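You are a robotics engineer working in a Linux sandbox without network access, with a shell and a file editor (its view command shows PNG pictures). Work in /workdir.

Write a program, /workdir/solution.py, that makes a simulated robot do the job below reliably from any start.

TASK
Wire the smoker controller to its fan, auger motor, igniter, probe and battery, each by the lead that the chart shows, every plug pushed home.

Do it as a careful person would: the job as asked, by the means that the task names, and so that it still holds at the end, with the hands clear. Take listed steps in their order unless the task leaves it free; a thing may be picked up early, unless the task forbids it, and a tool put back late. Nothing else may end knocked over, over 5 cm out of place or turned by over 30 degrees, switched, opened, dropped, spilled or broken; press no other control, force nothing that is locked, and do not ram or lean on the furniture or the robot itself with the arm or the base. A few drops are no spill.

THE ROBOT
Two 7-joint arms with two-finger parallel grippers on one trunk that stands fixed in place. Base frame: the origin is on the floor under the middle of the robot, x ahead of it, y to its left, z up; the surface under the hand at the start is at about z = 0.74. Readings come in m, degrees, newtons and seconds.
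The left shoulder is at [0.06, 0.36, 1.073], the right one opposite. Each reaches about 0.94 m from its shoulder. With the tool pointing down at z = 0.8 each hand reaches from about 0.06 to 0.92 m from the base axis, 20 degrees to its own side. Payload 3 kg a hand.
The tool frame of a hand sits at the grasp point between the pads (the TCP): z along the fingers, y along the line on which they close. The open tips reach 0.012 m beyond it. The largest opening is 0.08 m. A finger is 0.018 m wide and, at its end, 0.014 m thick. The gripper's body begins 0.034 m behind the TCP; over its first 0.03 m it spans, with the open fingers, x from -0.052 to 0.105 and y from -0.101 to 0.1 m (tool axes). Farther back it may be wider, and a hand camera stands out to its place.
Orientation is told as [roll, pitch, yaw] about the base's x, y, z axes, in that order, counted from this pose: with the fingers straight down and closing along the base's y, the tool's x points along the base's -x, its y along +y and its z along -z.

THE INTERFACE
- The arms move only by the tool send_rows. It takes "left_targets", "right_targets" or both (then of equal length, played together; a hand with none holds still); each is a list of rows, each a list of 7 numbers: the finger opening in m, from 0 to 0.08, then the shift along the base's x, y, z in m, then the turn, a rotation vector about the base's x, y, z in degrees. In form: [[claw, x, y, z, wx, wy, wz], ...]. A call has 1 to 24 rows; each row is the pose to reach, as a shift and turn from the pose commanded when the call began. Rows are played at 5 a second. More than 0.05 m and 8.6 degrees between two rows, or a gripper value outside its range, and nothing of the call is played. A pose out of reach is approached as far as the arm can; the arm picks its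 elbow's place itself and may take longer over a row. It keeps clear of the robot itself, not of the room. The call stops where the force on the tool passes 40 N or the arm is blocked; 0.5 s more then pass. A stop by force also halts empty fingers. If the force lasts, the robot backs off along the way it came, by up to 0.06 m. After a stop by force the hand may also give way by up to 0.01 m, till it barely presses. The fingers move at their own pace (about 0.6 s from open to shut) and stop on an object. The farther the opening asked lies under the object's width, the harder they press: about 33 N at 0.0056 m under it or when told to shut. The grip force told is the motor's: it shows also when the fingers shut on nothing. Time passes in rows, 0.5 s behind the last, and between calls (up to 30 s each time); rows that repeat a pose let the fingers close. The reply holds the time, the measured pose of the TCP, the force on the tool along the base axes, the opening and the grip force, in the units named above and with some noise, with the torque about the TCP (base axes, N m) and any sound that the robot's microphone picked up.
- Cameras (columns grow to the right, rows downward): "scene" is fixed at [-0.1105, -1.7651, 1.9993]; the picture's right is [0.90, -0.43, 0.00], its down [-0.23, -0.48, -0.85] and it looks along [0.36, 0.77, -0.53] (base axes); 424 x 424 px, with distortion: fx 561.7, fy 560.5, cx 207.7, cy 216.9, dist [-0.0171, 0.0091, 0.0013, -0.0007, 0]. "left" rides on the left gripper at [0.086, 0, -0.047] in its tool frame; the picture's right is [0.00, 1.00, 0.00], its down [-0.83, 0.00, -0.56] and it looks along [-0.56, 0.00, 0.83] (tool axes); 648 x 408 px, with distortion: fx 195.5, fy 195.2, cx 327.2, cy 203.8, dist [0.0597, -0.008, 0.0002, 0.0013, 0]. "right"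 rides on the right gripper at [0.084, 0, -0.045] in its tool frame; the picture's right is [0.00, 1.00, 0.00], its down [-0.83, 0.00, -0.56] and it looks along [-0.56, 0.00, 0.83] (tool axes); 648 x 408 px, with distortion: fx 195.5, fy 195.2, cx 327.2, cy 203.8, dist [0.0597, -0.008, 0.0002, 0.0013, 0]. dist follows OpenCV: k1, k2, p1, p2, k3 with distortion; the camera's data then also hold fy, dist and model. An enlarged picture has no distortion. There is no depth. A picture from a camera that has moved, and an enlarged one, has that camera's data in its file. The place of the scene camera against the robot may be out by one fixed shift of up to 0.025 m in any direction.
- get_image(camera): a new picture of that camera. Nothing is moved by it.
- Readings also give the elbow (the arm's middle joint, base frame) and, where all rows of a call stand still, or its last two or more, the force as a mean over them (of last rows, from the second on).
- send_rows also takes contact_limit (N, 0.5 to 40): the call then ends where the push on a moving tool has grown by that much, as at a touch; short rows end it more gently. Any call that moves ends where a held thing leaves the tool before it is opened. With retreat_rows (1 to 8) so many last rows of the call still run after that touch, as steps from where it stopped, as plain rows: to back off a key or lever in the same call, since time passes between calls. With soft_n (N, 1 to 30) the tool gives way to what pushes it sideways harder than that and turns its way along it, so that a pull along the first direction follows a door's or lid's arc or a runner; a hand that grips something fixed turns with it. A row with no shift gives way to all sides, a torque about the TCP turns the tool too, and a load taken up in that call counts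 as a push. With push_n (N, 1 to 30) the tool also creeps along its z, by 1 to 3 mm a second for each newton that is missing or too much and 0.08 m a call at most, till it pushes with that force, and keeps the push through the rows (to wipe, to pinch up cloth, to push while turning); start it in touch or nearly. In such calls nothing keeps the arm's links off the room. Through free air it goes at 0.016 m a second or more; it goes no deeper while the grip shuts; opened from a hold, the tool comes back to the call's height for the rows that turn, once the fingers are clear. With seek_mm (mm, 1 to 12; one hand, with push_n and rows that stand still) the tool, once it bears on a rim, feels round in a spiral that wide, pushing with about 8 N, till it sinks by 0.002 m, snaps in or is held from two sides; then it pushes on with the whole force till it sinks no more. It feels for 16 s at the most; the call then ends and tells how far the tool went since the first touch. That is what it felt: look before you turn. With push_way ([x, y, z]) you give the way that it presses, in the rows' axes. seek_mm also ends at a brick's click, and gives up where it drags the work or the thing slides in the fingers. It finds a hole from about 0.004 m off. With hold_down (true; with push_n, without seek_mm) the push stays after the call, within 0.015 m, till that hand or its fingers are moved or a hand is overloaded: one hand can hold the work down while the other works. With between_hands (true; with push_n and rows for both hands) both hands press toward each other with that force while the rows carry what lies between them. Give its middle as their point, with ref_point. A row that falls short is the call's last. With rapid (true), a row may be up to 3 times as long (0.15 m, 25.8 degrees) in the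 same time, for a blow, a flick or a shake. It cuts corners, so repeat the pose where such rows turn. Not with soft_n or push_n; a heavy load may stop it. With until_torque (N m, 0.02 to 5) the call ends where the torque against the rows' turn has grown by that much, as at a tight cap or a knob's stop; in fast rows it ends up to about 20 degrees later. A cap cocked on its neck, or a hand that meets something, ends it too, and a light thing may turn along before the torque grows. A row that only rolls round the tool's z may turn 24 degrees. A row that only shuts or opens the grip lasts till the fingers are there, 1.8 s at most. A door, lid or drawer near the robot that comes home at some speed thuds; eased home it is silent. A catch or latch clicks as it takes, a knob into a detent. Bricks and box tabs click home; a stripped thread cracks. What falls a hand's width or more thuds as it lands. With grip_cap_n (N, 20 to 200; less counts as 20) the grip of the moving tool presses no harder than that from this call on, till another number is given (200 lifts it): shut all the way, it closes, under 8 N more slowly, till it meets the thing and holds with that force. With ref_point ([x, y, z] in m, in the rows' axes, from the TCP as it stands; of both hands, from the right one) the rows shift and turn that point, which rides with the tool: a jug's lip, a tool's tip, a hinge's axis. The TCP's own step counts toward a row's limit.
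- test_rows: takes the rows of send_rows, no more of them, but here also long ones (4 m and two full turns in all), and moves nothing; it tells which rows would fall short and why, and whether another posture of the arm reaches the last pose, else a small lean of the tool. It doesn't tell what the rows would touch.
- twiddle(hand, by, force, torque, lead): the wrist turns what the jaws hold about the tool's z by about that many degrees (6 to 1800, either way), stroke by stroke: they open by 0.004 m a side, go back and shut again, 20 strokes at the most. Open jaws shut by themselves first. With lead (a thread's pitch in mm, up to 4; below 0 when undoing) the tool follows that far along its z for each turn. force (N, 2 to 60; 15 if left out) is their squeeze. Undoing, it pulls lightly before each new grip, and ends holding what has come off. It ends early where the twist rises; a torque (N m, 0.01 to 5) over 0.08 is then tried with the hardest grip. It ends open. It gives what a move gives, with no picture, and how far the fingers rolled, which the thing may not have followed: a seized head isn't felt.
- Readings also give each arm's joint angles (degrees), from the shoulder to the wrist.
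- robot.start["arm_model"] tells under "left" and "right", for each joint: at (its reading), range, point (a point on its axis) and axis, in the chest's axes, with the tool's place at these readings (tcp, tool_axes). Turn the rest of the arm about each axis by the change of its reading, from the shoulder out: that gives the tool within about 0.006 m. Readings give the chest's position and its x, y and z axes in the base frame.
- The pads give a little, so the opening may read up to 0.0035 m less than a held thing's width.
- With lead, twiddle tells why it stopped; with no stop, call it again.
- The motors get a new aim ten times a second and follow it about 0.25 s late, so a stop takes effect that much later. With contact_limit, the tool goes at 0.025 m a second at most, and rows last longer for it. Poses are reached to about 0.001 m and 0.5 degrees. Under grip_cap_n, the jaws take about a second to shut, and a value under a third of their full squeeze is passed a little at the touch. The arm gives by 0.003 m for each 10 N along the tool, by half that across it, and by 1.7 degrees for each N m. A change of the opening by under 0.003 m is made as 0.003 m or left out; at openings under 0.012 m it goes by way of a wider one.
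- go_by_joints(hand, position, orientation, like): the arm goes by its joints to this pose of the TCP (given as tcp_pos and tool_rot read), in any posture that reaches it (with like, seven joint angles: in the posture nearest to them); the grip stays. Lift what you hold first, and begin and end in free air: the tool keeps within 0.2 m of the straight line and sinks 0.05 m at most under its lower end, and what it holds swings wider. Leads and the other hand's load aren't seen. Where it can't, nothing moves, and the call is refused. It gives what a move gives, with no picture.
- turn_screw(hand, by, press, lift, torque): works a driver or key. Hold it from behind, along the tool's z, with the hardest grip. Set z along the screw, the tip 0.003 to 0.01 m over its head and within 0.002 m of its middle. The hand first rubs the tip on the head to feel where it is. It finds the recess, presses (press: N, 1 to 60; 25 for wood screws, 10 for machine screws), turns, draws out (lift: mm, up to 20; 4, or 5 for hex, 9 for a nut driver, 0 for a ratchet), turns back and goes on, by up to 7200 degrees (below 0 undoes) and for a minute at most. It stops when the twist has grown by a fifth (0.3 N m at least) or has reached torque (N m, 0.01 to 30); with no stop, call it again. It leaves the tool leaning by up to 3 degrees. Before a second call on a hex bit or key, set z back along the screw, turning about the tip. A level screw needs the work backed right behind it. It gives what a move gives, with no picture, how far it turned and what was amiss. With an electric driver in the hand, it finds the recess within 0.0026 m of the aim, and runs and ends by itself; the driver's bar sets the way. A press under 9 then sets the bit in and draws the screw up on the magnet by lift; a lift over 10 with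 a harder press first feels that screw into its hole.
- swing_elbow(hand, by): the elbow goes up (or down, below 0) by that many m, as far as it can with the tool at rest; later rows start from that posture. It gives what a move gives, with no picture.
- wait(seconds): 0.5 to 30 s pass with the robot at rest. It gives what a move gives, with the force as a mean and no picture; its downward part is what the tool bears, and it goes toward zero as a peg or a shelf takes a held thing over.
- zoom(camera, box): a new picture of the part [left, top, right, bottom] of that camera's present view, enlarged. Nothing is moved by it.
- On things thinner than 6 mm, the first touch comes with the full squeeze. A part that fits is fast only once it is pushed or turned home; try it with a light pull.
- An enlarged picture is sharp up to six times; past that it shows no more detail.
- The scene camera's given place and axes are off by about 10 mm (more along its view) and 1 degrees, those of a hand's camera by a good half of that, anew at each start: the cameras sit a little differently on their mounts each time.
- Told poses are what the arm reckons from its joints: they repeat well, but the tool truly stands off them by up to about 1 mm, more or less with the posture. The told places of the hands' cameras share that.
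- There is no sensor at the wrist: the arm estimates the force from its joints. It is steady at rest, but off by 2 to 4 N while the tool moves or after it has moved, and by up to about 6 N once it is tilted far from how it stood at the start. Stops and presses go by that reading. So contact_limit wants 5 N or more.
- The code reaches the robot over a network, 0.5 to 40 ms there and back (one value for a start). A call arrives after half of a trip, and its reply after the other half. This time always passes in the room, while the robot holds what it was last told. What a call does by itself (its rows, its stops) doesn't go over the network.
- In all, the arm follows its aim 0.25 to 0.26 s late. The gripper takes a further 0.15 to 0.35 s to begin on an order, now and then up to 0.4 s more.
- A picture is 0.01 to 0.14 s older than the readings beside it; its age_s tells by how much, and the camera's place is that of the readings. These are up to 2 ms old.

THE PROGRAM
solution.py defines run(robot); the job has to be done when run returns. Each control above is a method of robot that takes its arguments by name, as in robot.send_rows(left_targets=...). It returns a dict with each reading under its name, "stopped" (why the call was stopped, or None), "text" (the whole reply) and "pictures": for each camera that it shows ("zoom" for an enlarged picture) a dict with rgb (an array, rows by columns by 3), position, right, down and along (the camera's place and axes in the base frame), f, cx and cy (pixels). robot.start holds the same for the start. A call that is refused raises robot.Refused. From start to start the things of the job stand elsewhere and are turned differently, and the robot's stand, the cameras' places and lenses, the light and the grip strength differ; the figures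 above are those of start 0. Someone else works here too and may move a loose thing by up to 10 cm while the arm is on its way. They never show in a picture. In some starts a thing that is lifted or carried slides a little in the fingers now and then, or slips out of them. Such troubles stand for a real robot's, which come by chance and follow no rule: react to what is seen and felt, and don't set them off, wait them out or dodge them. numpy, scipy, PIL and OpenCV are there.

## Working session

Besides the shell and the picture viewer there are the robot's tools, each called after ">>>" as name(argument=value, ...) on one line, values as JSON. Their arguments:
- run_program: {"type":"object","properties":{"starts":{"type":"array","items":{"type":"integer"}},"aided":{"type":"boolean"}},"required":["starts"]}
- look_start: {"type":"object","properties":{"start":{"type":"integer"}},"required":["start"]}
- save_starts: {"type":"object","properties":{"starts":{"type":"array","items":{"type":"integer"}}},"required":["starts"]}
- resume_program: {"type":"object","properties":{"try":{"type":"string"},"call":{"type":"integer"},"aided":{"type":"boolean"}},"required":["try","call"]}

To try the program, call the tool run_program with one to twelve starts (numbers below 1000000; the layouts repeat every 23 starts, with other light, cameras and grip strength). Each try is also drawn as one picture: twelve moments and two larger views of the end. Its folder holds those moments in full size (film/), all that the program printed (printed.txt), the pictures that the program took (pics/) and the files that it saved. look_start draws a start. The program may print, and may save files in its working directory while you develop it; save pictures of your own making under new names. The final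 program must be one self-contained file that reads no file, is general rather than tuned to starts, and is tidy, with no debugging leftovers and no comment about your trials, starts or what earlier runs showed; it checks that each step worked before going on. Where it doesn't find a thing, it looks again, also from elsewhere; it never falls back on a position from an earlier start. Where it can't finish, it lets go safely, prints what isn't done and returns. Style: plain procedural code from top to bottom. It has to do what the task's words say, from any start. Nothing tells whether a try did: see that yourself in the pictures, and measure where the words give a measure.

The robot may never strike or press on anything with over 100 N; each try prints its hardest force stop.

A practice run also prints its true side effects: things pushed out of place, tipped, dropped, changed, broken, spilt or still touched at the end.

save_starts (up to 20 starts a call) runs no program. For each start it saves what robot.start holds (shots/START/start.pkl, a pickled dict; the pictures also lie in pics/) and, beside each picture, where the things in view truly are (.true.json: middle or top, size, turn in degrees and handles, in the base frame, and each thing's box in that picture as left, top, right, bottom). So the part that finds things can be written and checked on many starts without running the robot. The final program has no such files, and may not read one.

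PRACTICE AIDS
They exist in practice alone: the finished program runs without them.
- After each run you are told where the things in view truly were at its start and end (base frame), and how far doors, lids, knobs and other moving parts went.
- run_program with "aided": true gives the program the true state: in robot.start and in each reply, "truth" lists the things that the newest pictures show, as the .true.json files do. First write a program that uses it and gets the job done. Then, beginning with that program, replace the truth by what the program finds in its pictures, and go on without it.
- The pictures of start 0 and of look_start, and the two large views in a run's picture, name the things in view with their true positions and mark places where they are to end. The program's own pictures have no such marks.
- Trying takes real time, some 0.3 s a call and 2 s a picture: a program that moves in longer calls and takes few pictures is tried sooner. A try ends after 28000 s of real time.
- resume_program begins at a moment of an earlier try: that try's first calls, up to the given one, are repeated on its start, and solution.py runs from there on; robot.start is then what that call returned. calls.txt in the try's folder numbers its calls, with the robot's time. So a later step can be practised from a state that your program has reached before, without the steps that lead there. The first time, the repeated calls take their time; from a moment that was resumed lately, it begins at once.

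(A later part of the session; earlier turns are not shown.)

```bash
cd /workdir && cat src/f_plan.py src/g_act.py
```

```text
# ---------------------------------------------------------------- where a hand can go and grip

def hand_points():
    """Points on the outside of a hand, in its tool frame: body, block, camera and fingertips."""
    body = [(x, y, -0.034) for x in (-0.022, 0.022) for y in np.linspace(-0.102, 0.102, 11)]
    wider = [(x, y, -0.06) for x in (-0.032, 0.032) for y in (-0.102, 0.102)]
    block = [(-0.053, y, -0.046) for y in (-0.016, 0.016)]
    camera = [(x, y, z) for x, z in ((0.088, -0.04), (0.106, -0.06)) for y in (-0.024, 0.0, 0.024)]
    tips = [(x, y, 0.012) for x in (-0.009, 0.009) for y in (-0.034, 0.0, 0.034)]
    return np.array(body + wider + block + camera + tips)


def clearance(job, poses, plugged):
    """How far a hand down at the table stays off the panel and off the plugs in the given sockets."""
    points = poses[:, None, :3] + hand_points() @ tool_axes(*poses[:, 3:].T).transpose(0, 2, 1)
    out, left, up = panel_place(job, points)
    sockets = panel_place(job, job.sockets)[1]
    wall = np.where(up < -0.028, BOARD_EDGE, 0.0)
    for socket in plugged:
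        wall[(np.abs(left - sockets[socket]) < 0.022) & (up < 0.018)] = 0.045
    wall[(left > sockets.max() + 0.13) | (left < sockets.min() - 0.13)] = -1.0
    return (out - wall).min(axis=1)


def wrist_turn(job, hand, poses):
    """How far poses head outwards from the line of the arm, counted the way round that the wrist can turn."""
    return wrap(SIDE[hand] * (poses[..., 3] - heading_of(poses[..., :3] - job.shoulder[hand])) + 28) - 28


def within_turn(job, hand, poses):
    """The poses with their headings counted that way round."""
    heading = heading_of(poses[..., :3] - job.shoulder[hand]) + SIDE[hand] * wrist_turn(job, hand, poses)
    return pose(poses[..., :3], heading, poses[..., 4])


def arm_line(job, hand, poses):
    """The way from the shoulder to the wrist."""
    return poses[..., :3] - 0.207 * tool_axes(*poses[..., 3:].T)[..., 2] - job.shoulder[hand]


def in_reach(job, hand, poses, most_turn=105):
    turn = wrist_turn(job, hand, poses)
    return (np.linalg.norm(arm_line(job, hand, poses), axis=-1) < REACH) & (turn > -175) & (turn < most_turn)


def grip_poses(job, middles, headings, back=GRIP_BACK):
    """Poses with the fingertips on the table, so far behind each of the middles."""
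    places = np.atleast_2d(middles - np.asarray(back)[..., None] * direction(headings))
    return pose(np.c_[places[:, :2], np.full(len(places), job.table + TOUCH)], headings)


def socket_pose(job, socket, out):
    """The pose that holds a plug in line with a socket, so far short of home."""
    return pose(job.sockets[socket] - job.inward * (PLUG_LENGTH / 2 + GRIP_BACK + out) + UP * GRIP_UP, job.ahead)


def hands_for(job, socket):
    """The hands that can push a plug into a socket."""
    return [hand for hand in HANDS if in_reach(job, hand, socket_pose(job, socket, -0.01))]


def covered(job, image, poses, inner, outer, length=0.008):
    """The share of two strips, one on each side of each pose, that a map shows as covered, added up."""
    along, across = (values.ravel() for values in np.meshgrid(np.linspace(-length, length, 5), np.linspace(inner, outer, 7)))
    ahead, aside = direction(poses[:, 3, None]), direction(poses[:, 3, None] + 90)
    return sum(map_value(job, image, poses[:, None, :3] + along[:, None] * ahead + side * across[:, None] * aside).mean(axis=1)
               for side in (-1, 1))


def clutter(job, scene, lead, poses, opening):
    """About how many cables would come under the fingers, or between them beside the lead; a plug counts for more."""
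    things = scene.shares.max(axis=0)
    things += 2 * cv2.morphologyEx(things, cv2.MORPH_OPEN, cv2.getStructuringElement(cv2.MORPH_ELLIPSE, (9, 9)))
    return 4 * (covered(job, things, poses, opening / 2, opening / 2 + 0.015)
                + covered(job, other_leads(scene.shares, lead), poses, 0.0, opening / 2))


def tried_before(job, poses):
    """How often a pose close to each of these has been tried for the present lead."""
    tried = np.reshape(job.tried, (-1, 1, 6))
    return ((np.linalg.norm(poses[:, :2] - tried[..., :2], axis=2) < 0.018)
            & (np.abs(wrap(poses[:, 3] - tried[..., 3])) < 40)).sum(axis=0)


def plug_grips(job, scene, plug, socket, room=0.006):
    """The ways to take a plug to a socket, with what speaks against each. Fingers that shut askew turn it straight."""
    grips = []
    for skew in (0, -12, 12, -24, 24):
        poses = grip_poses(job, plug.middle - 0.006 * direction(plug.heading), plug.heading + skew, GRIP_BACK - 0.006)
        opening = PLUG_OPENING + 0.0003 * abs(skew)
        cables = clutter(job, scene, plug.lead, poses, opening + 0.002)[0]
        if clearance(job, poses, job.home)[0] < room or cables > 2.2:
            continue
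        cost = 1.5 * cables + 0.6 * tried_before(job, poses)[0] + 0.0005 * skew ** 2
        grips += [SimpleNamespace(hand=hand, lead=plug.lead, socket=socket, place=plug.middle, opening=opening,
                                  pose=within_turn(job, hand, poses[0]), widths=(0.0095, 0.0145),
                                  cost=cost + 0.1 * (SIDE[hand] * poses[0, 1] < 0) + 0.3 * job.misses[hand]
                                  + 0.02 * max(wrist_turn(job, hand, poses[0]) - 100, 0))
                  for hand in hands_for(job, socket) if in_reach(job, hand, poses, 130)[0]]
    return grips


def pinches(job, scene, lead, places, tangents):
    """The ways to pinch a cable at places where it runs along the tangents, with what speaks against each."""
    which = np.repeat(np.arange(len(places)), len(PINCH_SKEWS))
    skews = np.tile(PINCH_SKEWS, len(places))
    poses = grip_poses(job, places[which], tangents[which] + skews, PINCH_BACK)
    own = cv2.blur(scene.shares[lead], (5, 5))
    own /= max(np.percentile(map_value(job, own, places), 70), 0.2)
    openings = np.array([0.02, 0.034])
    costs = np.array([2 * clutter(job, scene, lead, poses, opening) + 20 * (opening - 0.02)
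                      + 1.2 * covered(job, own, poses, 0.004, opening / 2) for opening in openings])
    rest = 0.8 * tried_before(job, poses) + 0.5 * np.maximum(1 - map_value(job, own, places[which]), 0) + 0.0007 * skews ** 2
    rest[clearance(job, poses, job.home) < 0.005] = np.inf
    return which, poses, openings[costs.argmin(axis=0)], costs.min(axis=0) + rest


def pinchable(job, lie):
    """Whether the panel leaves room for a hand to pinch a lead near its bend."""
    places = lie.points[lie.off_bend < 0.03]
    turns = wrap(2 * (cable_headings(lie.points, places) - job.ahead)) / 2
    poses = grip_poses(job, places, job.ahead + turns - np.clip(turns, -24, 24), PINCH_BACK)
    return len(places) > 0 and clearance(job, poses, job.home).max() > 0.005


def cable_grips(job, scene, lie, off_bend):
    """For each hand and either way round, the best pinch along a lead's cable, about so far from its bend."""
    usable = np.flatnonzero(lie.from_plug > 0.035)[::2]
    if len(usable) == 0:
        return []
    inwards = job.ahead + wrap(2 * (cable_headings(lie.points, lie.points[usable]) - job.ahead)) / 2
    grips = []
    for tangents, extra in ((inwards, 0.0), (inwards + 180, 0.2)):
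        which, poses, openings, costs = pinches(job, scene, lie.lead, lie.points[usable], tangents)
        costs += 14 * np.abs(lie.off_bend[usable[which]] - off_bend) + extra
        for hand in HANDS:
            possible = np.where(in_reach(job, hand, poses), costs + 0.2 * (SIDE[hand] * poses[:, 1] < 0), np.inf)
            best = np.argmin(possible)
            point = usable[which[best]]
            if np.isfinite(possible[best]):
                grips.append(SimpleNamespace(hand=hand, lead=lie.lead, place=lie.points[point], tangent=tangents[which[best]],
                                             pose=within_turn(job, hand, poses[best]), opening=openings[best],
                                             cost=possible[best], hang=LEG + max(LEG - lie.from_plug[point], 0.0)))
    return grips


# ---------------------------------------------------------------- where a lead is to lie

def edge_margin(job, points):
    """How far the outermost of the points is from the table's edges."""
    out, left, _ = panel_place(job, points)
    return np.min([job.free[1] - out, job.free[2] - left, left - job.free[3]], axis=0).min(axis=-1)


def in_front_of(job, lead, points):
    """From zero to one, how much points lie where a lead is to hang between its sockets."""
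    left = panel_place(job, points)[1]
    first, last = np.sort(panel_place(job, job.sockets[job.ports[lead]])[1])
    return np.clip(np.minimum(left - first, last - left) / 0.02 + 2, 0, 1)


def socket_on(job, lead, side):
    """The left or the right one of a lead's sockets."""
    return max(job.ports[lead], key=lambda socket: side * job.sockets[socket] @ job.left)


def taking_costs(job, scene, lead, middles, headings, socket):
    """What speaks against a plug lying so, if it is to be taken to a socket next."""
    poses = grip_poses(job, middles, headings)
    reached = np.any([in_reach(job, hand, shifted(poses, -0.02 * SIDE[hand] * job.left), 140)
                      for hand in hands_for(job, socket)], axis=0)
    others = cv2.blur(other_leads(scene.shares, lead), (9, 9))
    return (2.5 * ~reached + 5 * covered(job, others, poses, 0.0, 0.035, 0.03)
            + 60 * np.maximum(0.02 - clearance(job, poses, job.home), 0))


def ready_costs(job, scene, lead, bends, pointings):
    """What speaks against a lead lying so just before it is wired: its first socket should face its middle."""
    costs = 40 * np.maximum(READY - panel_place(job, bends)[0], 0) + 0.06 * np.abs(np.abs(wrap(pointings - job.ahead)) - 90)
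    for side in (-1, 1):
        mine = np.sign(direction(pointings) @ job.left) == side
        first = socket_on(job, lead, -side)
        costs[mine] += (12 * np.maximum(np.abs((bends[mine] - job.sockets[first]) @ job.left + 0.12 * side) - 0.025, 0)
                        + 1.2 * job.unplugged.count(first))
        for leg in (-1, 1):
            middles = bends[mine] + 0.21 * direction(pointings[mine]) + 0.022 * leg * direction(pointings[mine] + 90)
            costs[mine] += 0.7 * taking_costs(job, scene, lead, middles, pointings[mine], socket_on(job, lead, leg))
    return costs


def waiting_costs(job, lead, points):
    """What speaks against a lead's points lying so while the leads before it are wired."""
    costs = 0.6 * np.abs((points.mean(axis=1) - job.sockets[job.ports[lead]].mean(axis=0)) @ job.left)
    for earlier in range(len(PORTS)):
        inside = in_front_of(job, earlier, points)
        near = np.linalg.norm(job.sockets[job.ports[earlier]] - points[:, :1], axis=2).min(axis=1) < 0.16
        costs += (6 if earlier == job.lead else 0.8 * (earlier < lead)) * (inside.mean(axis=1) + 0.3 * (inside[:, 0] + near))
    return costs


def plan_laying(job, scene, grip):
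    """Add to a grip on a loose lead where to lay that lead down, and what speaks against that."""
    lie, present = scene.lies[grip.lead], grip.lead == job.lead
    out, aside, pointings = (values.ravel() for values in np.meshgrid(
        np.arange(READY + 0.015, 0.06, -0.015), np.arange(job.free[3] + 0.04, job.free[2] - 0.04, 0.02),
        job.ahead + np.outer([-1, 1], np.arange(60, 121, 15))))
    bends = on_panel(job, out, aside, -SOCKET_HEIGHT)
    along = np.r_[0, np.repeat(np.linspace(0.02, grip.hang, 8), 2)][:, None]
    across = np.r_[0, np.tile([-0.022, 0.022], 8)][:, None]
    points = bends[:, None] + along * direction(pointings)[:, None] + across * direction(pointings + 90)[:, None]
    crowd = other_leads(scene.shares, grip.lead) + (0 if present else 2 * scene.shares[job.lead])
    others = map_value(job, cv2.GaussianBlur(crowd, (0, 0), 12), points)
    costs = (np.clip((0.075 - edge_margin(job, points)) / 0.025, 0, 5) ** 2 + 3 * others[:, 0]
             + (8 if present else 14) * others.mean(axis=1)
             + np.clip((0.05 - panel_place(job, points)[0].min(axis=1)) / 0.02, 0, 3) ** 2)
    for other in scene.lies:
        if other and other is not lie:
            costs += np.clip(2.5 - np.linalg.norm(points - other.bend, axis=2).min(axis=1) / 0.02, 0, 1.5)
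    costs += ready_costs(job, scene, grip.lead, bends, pointings) if present else waiting_costs(job, grip.lead, points)
    poses = grip_poses(job, bends, grip.tangent + pointings - heading_of(lie.middle - grip.place), PINCH_BACK)
    starts = shifted(poses, 1.15 * grip.hang * direction(pointings))
    allowed = in_reach(job, grip.hand, poses) & in_reach(job, grip.hand, starts) & (clearance(job, poses, job.home) > 0.02)
    costs += 0.002 * np.abs(within_turn(job, grip.hand, poses)[:, 3] - grip.pose[3])
    costs += 0.4 * tried_before(job, pose(bends, pointings))
    best = np.argmin(np.where(allowed, costs, np.inf))
    grip.goal, grip.pointing = within_turn(job, grip.hand, poses[best]), pointings[best]
    grip.cost += costs[best] if allowed[best] else np.inf
    return grip


def lifting_grip(job, scene, lie):
    """The best way to move a loose lead: by its bend, where it cannot hook on to anything. None if there is none."""
    off_bend = (0.0, 0.0, 0.03, 0.015)[job.moves[lie.lead] % 4] if lie.lead == job.lead else 0.0
    grips = [plan_laying(job, scene, grip) for grip in cable_grips(job, scene, lie, off_bend)]
    return min((grip for grip in grips if np.isfinite(grip.cost)), key=lambda grip: grip.cost, default=None)


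def legs_meet(lie, plugs):
    """Whether the two legs of a lead touch or cross between its plugs and its bend."""
    span = np.mean([plug.middle for plug in plugs], axis=0) - lie.bend
    along, across = ((lie.points - lie.bend) @ direction(heading_of(span) + turn) for turn in (0, 90))
    slices = [across[np.abs(along - place) < 0.004] for place in np.arange(0.04, np.linalg.norm(span) - 0.035, 0.008)]
    return any(len(part) and np.ptp(part) < 0.011 for part in slices)


def plugging_grip(job, scene):
    """The best way to take the present lead's next plug to its socket, or None.

    A lead stays free of loops if it lies along the panel, the plug nearer to the panel goes first, into the socket
    on the side of the bend, and each plug is turned to the panel the short way.
    """
    plugs, sockets, lie = scene.plugs[job.lead], open_sockets(job, job.lead), scene.lies[job.lead]
    if len(plugs) < len(sockets) or (len(sockets) == 2 and lie is None):
        return None
    if len(sockets) == 1:
        plug, socket, misfit = plugs[0], sockets[0], 0.0
        side = 1 if socket == socket_on(job, job.lead, 1) else -1
    else:
        pointing = heading_of(plugs[0].middle + plugs[1].middle - 2 * lie.bend)
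        side = 1 if direction(pointing) @ job.left > 0 else -1
        plug = max(plugs, key=lambda plug: plug.middle @ direction(pointing - 90 * side))
        socket = socket_on(job, job.lead, -side)
        misfit = (20 * max(abs((job.sockets[socket] - lie.bend) @ job.left * side - 0.12) - 0.05, 0)
                  + 20 * max(0.15 - panel_place(job, lie.bend)[0], 0)
                  + 0.04 * max(abs(wrap(pointing - job.ahead - 90 * side)) - 15, 0) + 1.6 * legs_meet(lie, plugs)
                  + 1.0 * any(other and other is not lie and lies_on(job, scene, other, lie) for other in scene.lies))
    grips = [grip for grip in plug_grips(job, scene, plug, socket) if -45 < (grip.pose[3] - job.ahead) * side < 170]
    for grip in grips:
        grip.cost += misfit
    return min(grips, key=lambda grip: grip.cost, default=None)


def resting_pose(job, scene, grip):
    """A free place, close to where a plug was taken, to lay it down again."""
    out, left = (values.ravel() for values in np.meshgrid(np.arange(-0.03, 0.016, 0.015), np.arange(-0.03, 0.031, 0.015)))
    middles = on_panel(job, READY + out, panel_place(job, grip.place)[1] + left, -SOCKET_HEIGHT)
    headings = np.full(len(middles), grip.pose[3])
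    poses = grip_poses(job, middles, headings)
    costs = (taking_costs(job, scene, grip.lead, middles, headings, grip.socket)
             + 4 * np.linalg.norm(middles - grip.place, axis=1) + 100 * ~in_reach(job, grip.hand, poses))
    return poses[np.argmin(costs)]


# ---------------------------------------------------------------- taking and putting down

def at_height(job, start, height):
    return shifted(start, UP * (job.table + height - start[2]))


def parked(job, hand):
    return pose([0.63, 0.58 * SIDE[hand], job.table + 0.27], 0, 0)


def hover_over(job, hand, target):
    """Bring a hand high over a pose, with the other one out of its way."""
    other, goal = HANDS[hand == "left"], at_height(job, target, HOVER)
    arrived = move(job, {hand: [goal], other: [parked(job, other)]}, settle=2) or move(job, {hand: [goal]}, settle=2)
    job.aim[hand] = measured_pose(job, hand)
    return arrived


def rise(job, hand, opening=PLUG_OPENING + 0.002):
    """Let go and lift the hand clear of everything."""
    set_fingers(job, hand, max(job.opening[hand], opening))
    start = job.aim[hand]
    back = -job.inward * np.clip(0.06 - panel_place(job, start[:3])[0], 0, 0.04)
    top = at_height(job, shifted(start, back), max(HOVER, start[2] - job.table))
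    move(job, {hand: [shifted(start, UP * 0.025 + 0.1 * back), top]}, STEADY)


def touch_down(job, hand, goal, depth):
    """Lower a hand to a pose at the table, ever more slowly. Tells whether nothing stopped it on the way."""
    steps = [job.aim[hand]]
    for height, speed in ((0.045, STEADY), (0.02, SLOW)):
        if steps[-1][2] > goal[2] + height:
            steps += steps_through(steps[-1], [shifted(goal, UP * height)], speed)
    if len(steps) > 1 and not move(job, {hand: steps[1:]}):
        return False
    steps = steps_through(job.aim[hand], [shifted(goal, UP * 0.004)], CREEP)
    steps += steps_through(steps[-1], [shifted(goal, -UP * depth)], 0.002)
    return move(job, {hand: steps}, contact_limit=15) or np.linalg.norm((job.aim[hand] - goal)[:3]) < 0.003


def close_look(job, scene, hand, place):
    """Renew the map around a place from the hand above it. Gives the view, and that part of the map."""
    view = look(job, hand, corners(place, job.left * 0.066, job.inward * 0.066))
    points = table_grid(job)
    rows, columns = np.nonzero(np.abs(points - place)[..., :2].max(axis=2) < 0.06)
    part = np.s_[rows.min():rows.max() + 1, columns.min():columns.max() + 1]
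    image, inside = resample(view, points[part])
    shares = lead_shares(job, image, ground_of(image, 60)) * inside
    scene.shares[(..., *part)] = np.where(inside, shares, scene.shares[(..., *part)])
    return view, shares, points[part]


def aim_at_plug(job, scene, grip):
    """See exactly how a plug lies and aim the grip at it. Tells whether it is still there to be taken."""
    view, shares, points = close_look(job, scene, grip.hand, grip.place)
    near = [plug for plug in find_plugs(job, view, shares, grip.lead, points)
            if plug.score > 0.55 and np.linalg.norm(plug.middle - grip.place) < 0.014]
    grips = near and [better for better in plug_grips(job, scene, max(near, key=lambda plug: plug.score), grip.socket, 0.002)
                      if better.hand == grip.hand and abs(better.pose[3] - grip.pose[3]) < 35]
    if grips:
        best = min(grips, key=lambda better: better.cost)
        grip.pose, job.opening[grip.hand] = best.pose, best.opening
    return bool(grips)


def aim_at_cable(job, scene, grip):
    """See exactly where a cable can be pinched and aim the grip there. Tells whether it is still there to be taken."""
    _, shares, points = close_look(job, scene, grip.hand, grip.place)
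    seen = cable_points(shares[grip.lead], points)
    places = seen[np.linalg.norm(seen - grip.place, axis=1) < 0.022]
    if len(places) == 0 or np.median(cKDTree(scene.lies[grip.lead].points).query(places)[0]) > 0.008:
        return False
    turns = wrap(2 * (cable_headings(seen, places) - grip.tangent)) / 2
    which, poses, openings, costs = pinches(job, scene, grip.lead, places, grip.tangent + turns)
    costs += 15 * np.linalg.norm(places[which] - grip.place, axis=1) + 0.004 * np.abs(turns[which])
    costs[~in_reach(job, grip.hand, poses) | (np.abs(wrap(poses[:, 3] - grip.pose[3])) > 35)] = np.inf
    best = np.argmin(costs)
    alone = covered(job, other_leads(scene.shares, grip.lead), poses[[best]], 0.0, openings[best] / 2 + 0.004)[0] < 0.04
    grip.pose, grip.widths = within_turn(job, grip.hand, poses[best]), (0.0008, 0.0085 if alone else 0.0044)
    grip.goal[3] += turns[which[best]]
    job.opening[grip.hand] = openings[best]
    return np.isfinite(costs[best])


def holding(job, grip):
    return grip.widths[0] < job.reading[grip.hand + "_width"] < grip.widths[1]


def take(job, scene, grip, aim):
    """Carry out a grip and lift it a little. Tells whether the hand holds; if not, it is clear again."""
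    hand, planned = grip.hand, grip.pose.copy()
    job.opening[hand] = grip.opening
    if not hover_over(job, hand, grip.pose):
        job.misses[hand] += 1
    elif aim(job, scene, grip) and touch_down(job, hand, grip.pose, 0.0012):
        set_fingers(job, hand, 0.0)
        if holding(job, grip) and move(job, {hand: [at_height(job, grip.pose, 0.05)]}, STEADY) and holding(job, grip):
            return True
    job.tried.append(planned)
    rise(job, hand)
    return False


def carry(job, grip, waypoints, speed=STEADY, **options):
    """Take what is held through the waypoints, within reach and off the panel. Tells whether it still holds.

    The way is smoothed over one second, the time in which a hanging lead swings to and fro, so that it hardly swings.
    """
    steps = [job.aim[grip.hand]] * 2 + steps_through(job.aim[grip.hand], [*waypoints, *[waypoints[-1]] * 2], speed)
    steps = ndimage.uniform_filter1d(np.array(steps), 5, axis=0, mode="nearest")
    arm = arm_line(job, grip.hand, steps)
    steps = shifted(steps, -unit(arm) * np.maximum(np.linalg.norm(arm, axis=1, keepdims=True) - REACH, 0))
    short = np.maximum(0.02 - clearance(job, steps, job.home), 0) * (steps[:, 2] < job.table + HOVER)
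    return move(job, {grip.hand: list(shifted(steps, -np.outer(short, job.inward)))}, **options) and holding(job, grip)


def put_down(job, grip, goal):
    """Lay what is still held at a pose on the table, let go and rise."""
    height = max(job.aim[grip.hand][2] - job.table, CARRY)
    if holding(job, grip) and carry(job, grip, [at_height(job, job.aim[grip.hand], height), at_height(job, goal, height)]):
        touch_down(job, grip.hand, goal, -0.003)
    rise(job, grip.hand)


def shake_off(job, hand):
    """Roll the open hand both ways, well inside the table's edges, so that a cable caught on a finger falls off."""
    place = on_panel(job, 0.13, np.clip(panel_place(job, job.aim[hand][:3])[1], -0.35, 0.35), 0.16 - SOCKET_HEIGHT)
    job.opening[hand] = 0.08
    for roll in (0, 50, -50, 0):
        move(job, {hand: [pose(place, job.ahead, 10, roll)]}, STEADY, settle=3)


def left_behind(job, scene, grip):
    """Whether a lead is seen where it was laid. One that still hangs on a finger looks thicker, or is not there."""
    _, shares, points = close_look(job, scene, grip.hand, grip.goal[:3])
    near = np.linalg.norm(cable_points(shares[grip.lead], points) - grip.goal[:3], axis=1) < 0.022
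    return near.sum() > 8 and (ndimage.distance_transform_edt(shares[grip.lead] > 0.5) > 3.3).sum() < 100


def move_lead(job, scene, grip):
    """Lift a loose lead until it hangs free, lay it down with its legs trailing, and see that it has left the hand.

    The hand keeps its lean throughout: the cable is stiff enough to swing its plugs aside if the pinch tilts.
    """
    job.moves[grip.lead] += 1
    if not take(job, scene, grip, aim_at_cable):
        return
    legs, top = grip.hang * direction(grip.pointing), grip.hang + 0.045
    descent = [at_height(job, shifted(grip.goal, legs * along), TOUCH + grip.hang * up)
               for along, up in ((0.8, 0.94), (0.5, 0.68), (0.22, 0.36), (0.03, 0.08))]
    if not carry(job, grip, [at_height(job, grip.pose, top)], contact_limit=12):
        job.tried.append(grip.pose)
        put_down(job, grip, grip.pose)
    elif carry(job, grip, [at_height(job, shifted(grip.goal, legs * 1.15), top)], FAST) and carry(job, grip, descent):
        move(job, {grip.hand: [shifted(grip.goal, UP * 0.004)]}, CREEP)
        job.tried.append(pose(grip.goal[:3], grip.pointing))
        rise(job, grip.hand, 0.032)
        if left_behind(job, scene, grip):
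            return
    else:
        put_down(job, grip, grip.goal)
    shake_off(job, grip.hand)


def rake(job, scene, lie):
    """Draw a lead away from the panel with the shut fingertips. Tells whether they fit anywhere behind it."""
    poses = grip_poses(job, lie.points, np.full(len(lie.points), job.ahead), -0.014)
    out = panel_place(job, poses[:, :3])[0]
    costs = (8 * covered(job, scene.shares.max(axis=0), poses, 0.0, 0.017) + 10 * lie.off_bend + tried_before(job, poses)
             + 10 * covered(job, other_leads(scene.shares, lie.lead), shifted(poses, -0.05 * job.inward), 0.0, 0.02, 0.05))
    costs[(clearance(job, poses, job.home) < 0.005) | (out > RAKED - 0.03)] = np.inf
    best = np.argmin(costs)
    if np.isinf(costs[best]):
        return False
    start, hand = poses[best], HANDS[int(poses[best, 1] < 0)]
    end = shifted(start, -job.inward * (RAKED - out[best]))
    job.moves[lie.lead] += 1
    job.tried.append(start)
    job.opening[hand] = 0.0
    if hover_over(job, hand, start) and touch_down(job, hand, start, 0.0):
        move(job, {hand: [end, shifted(end, job.inward * 0.012)]}, SLOW, contact_limit=12)
    rise(job, hand)
    return True
```

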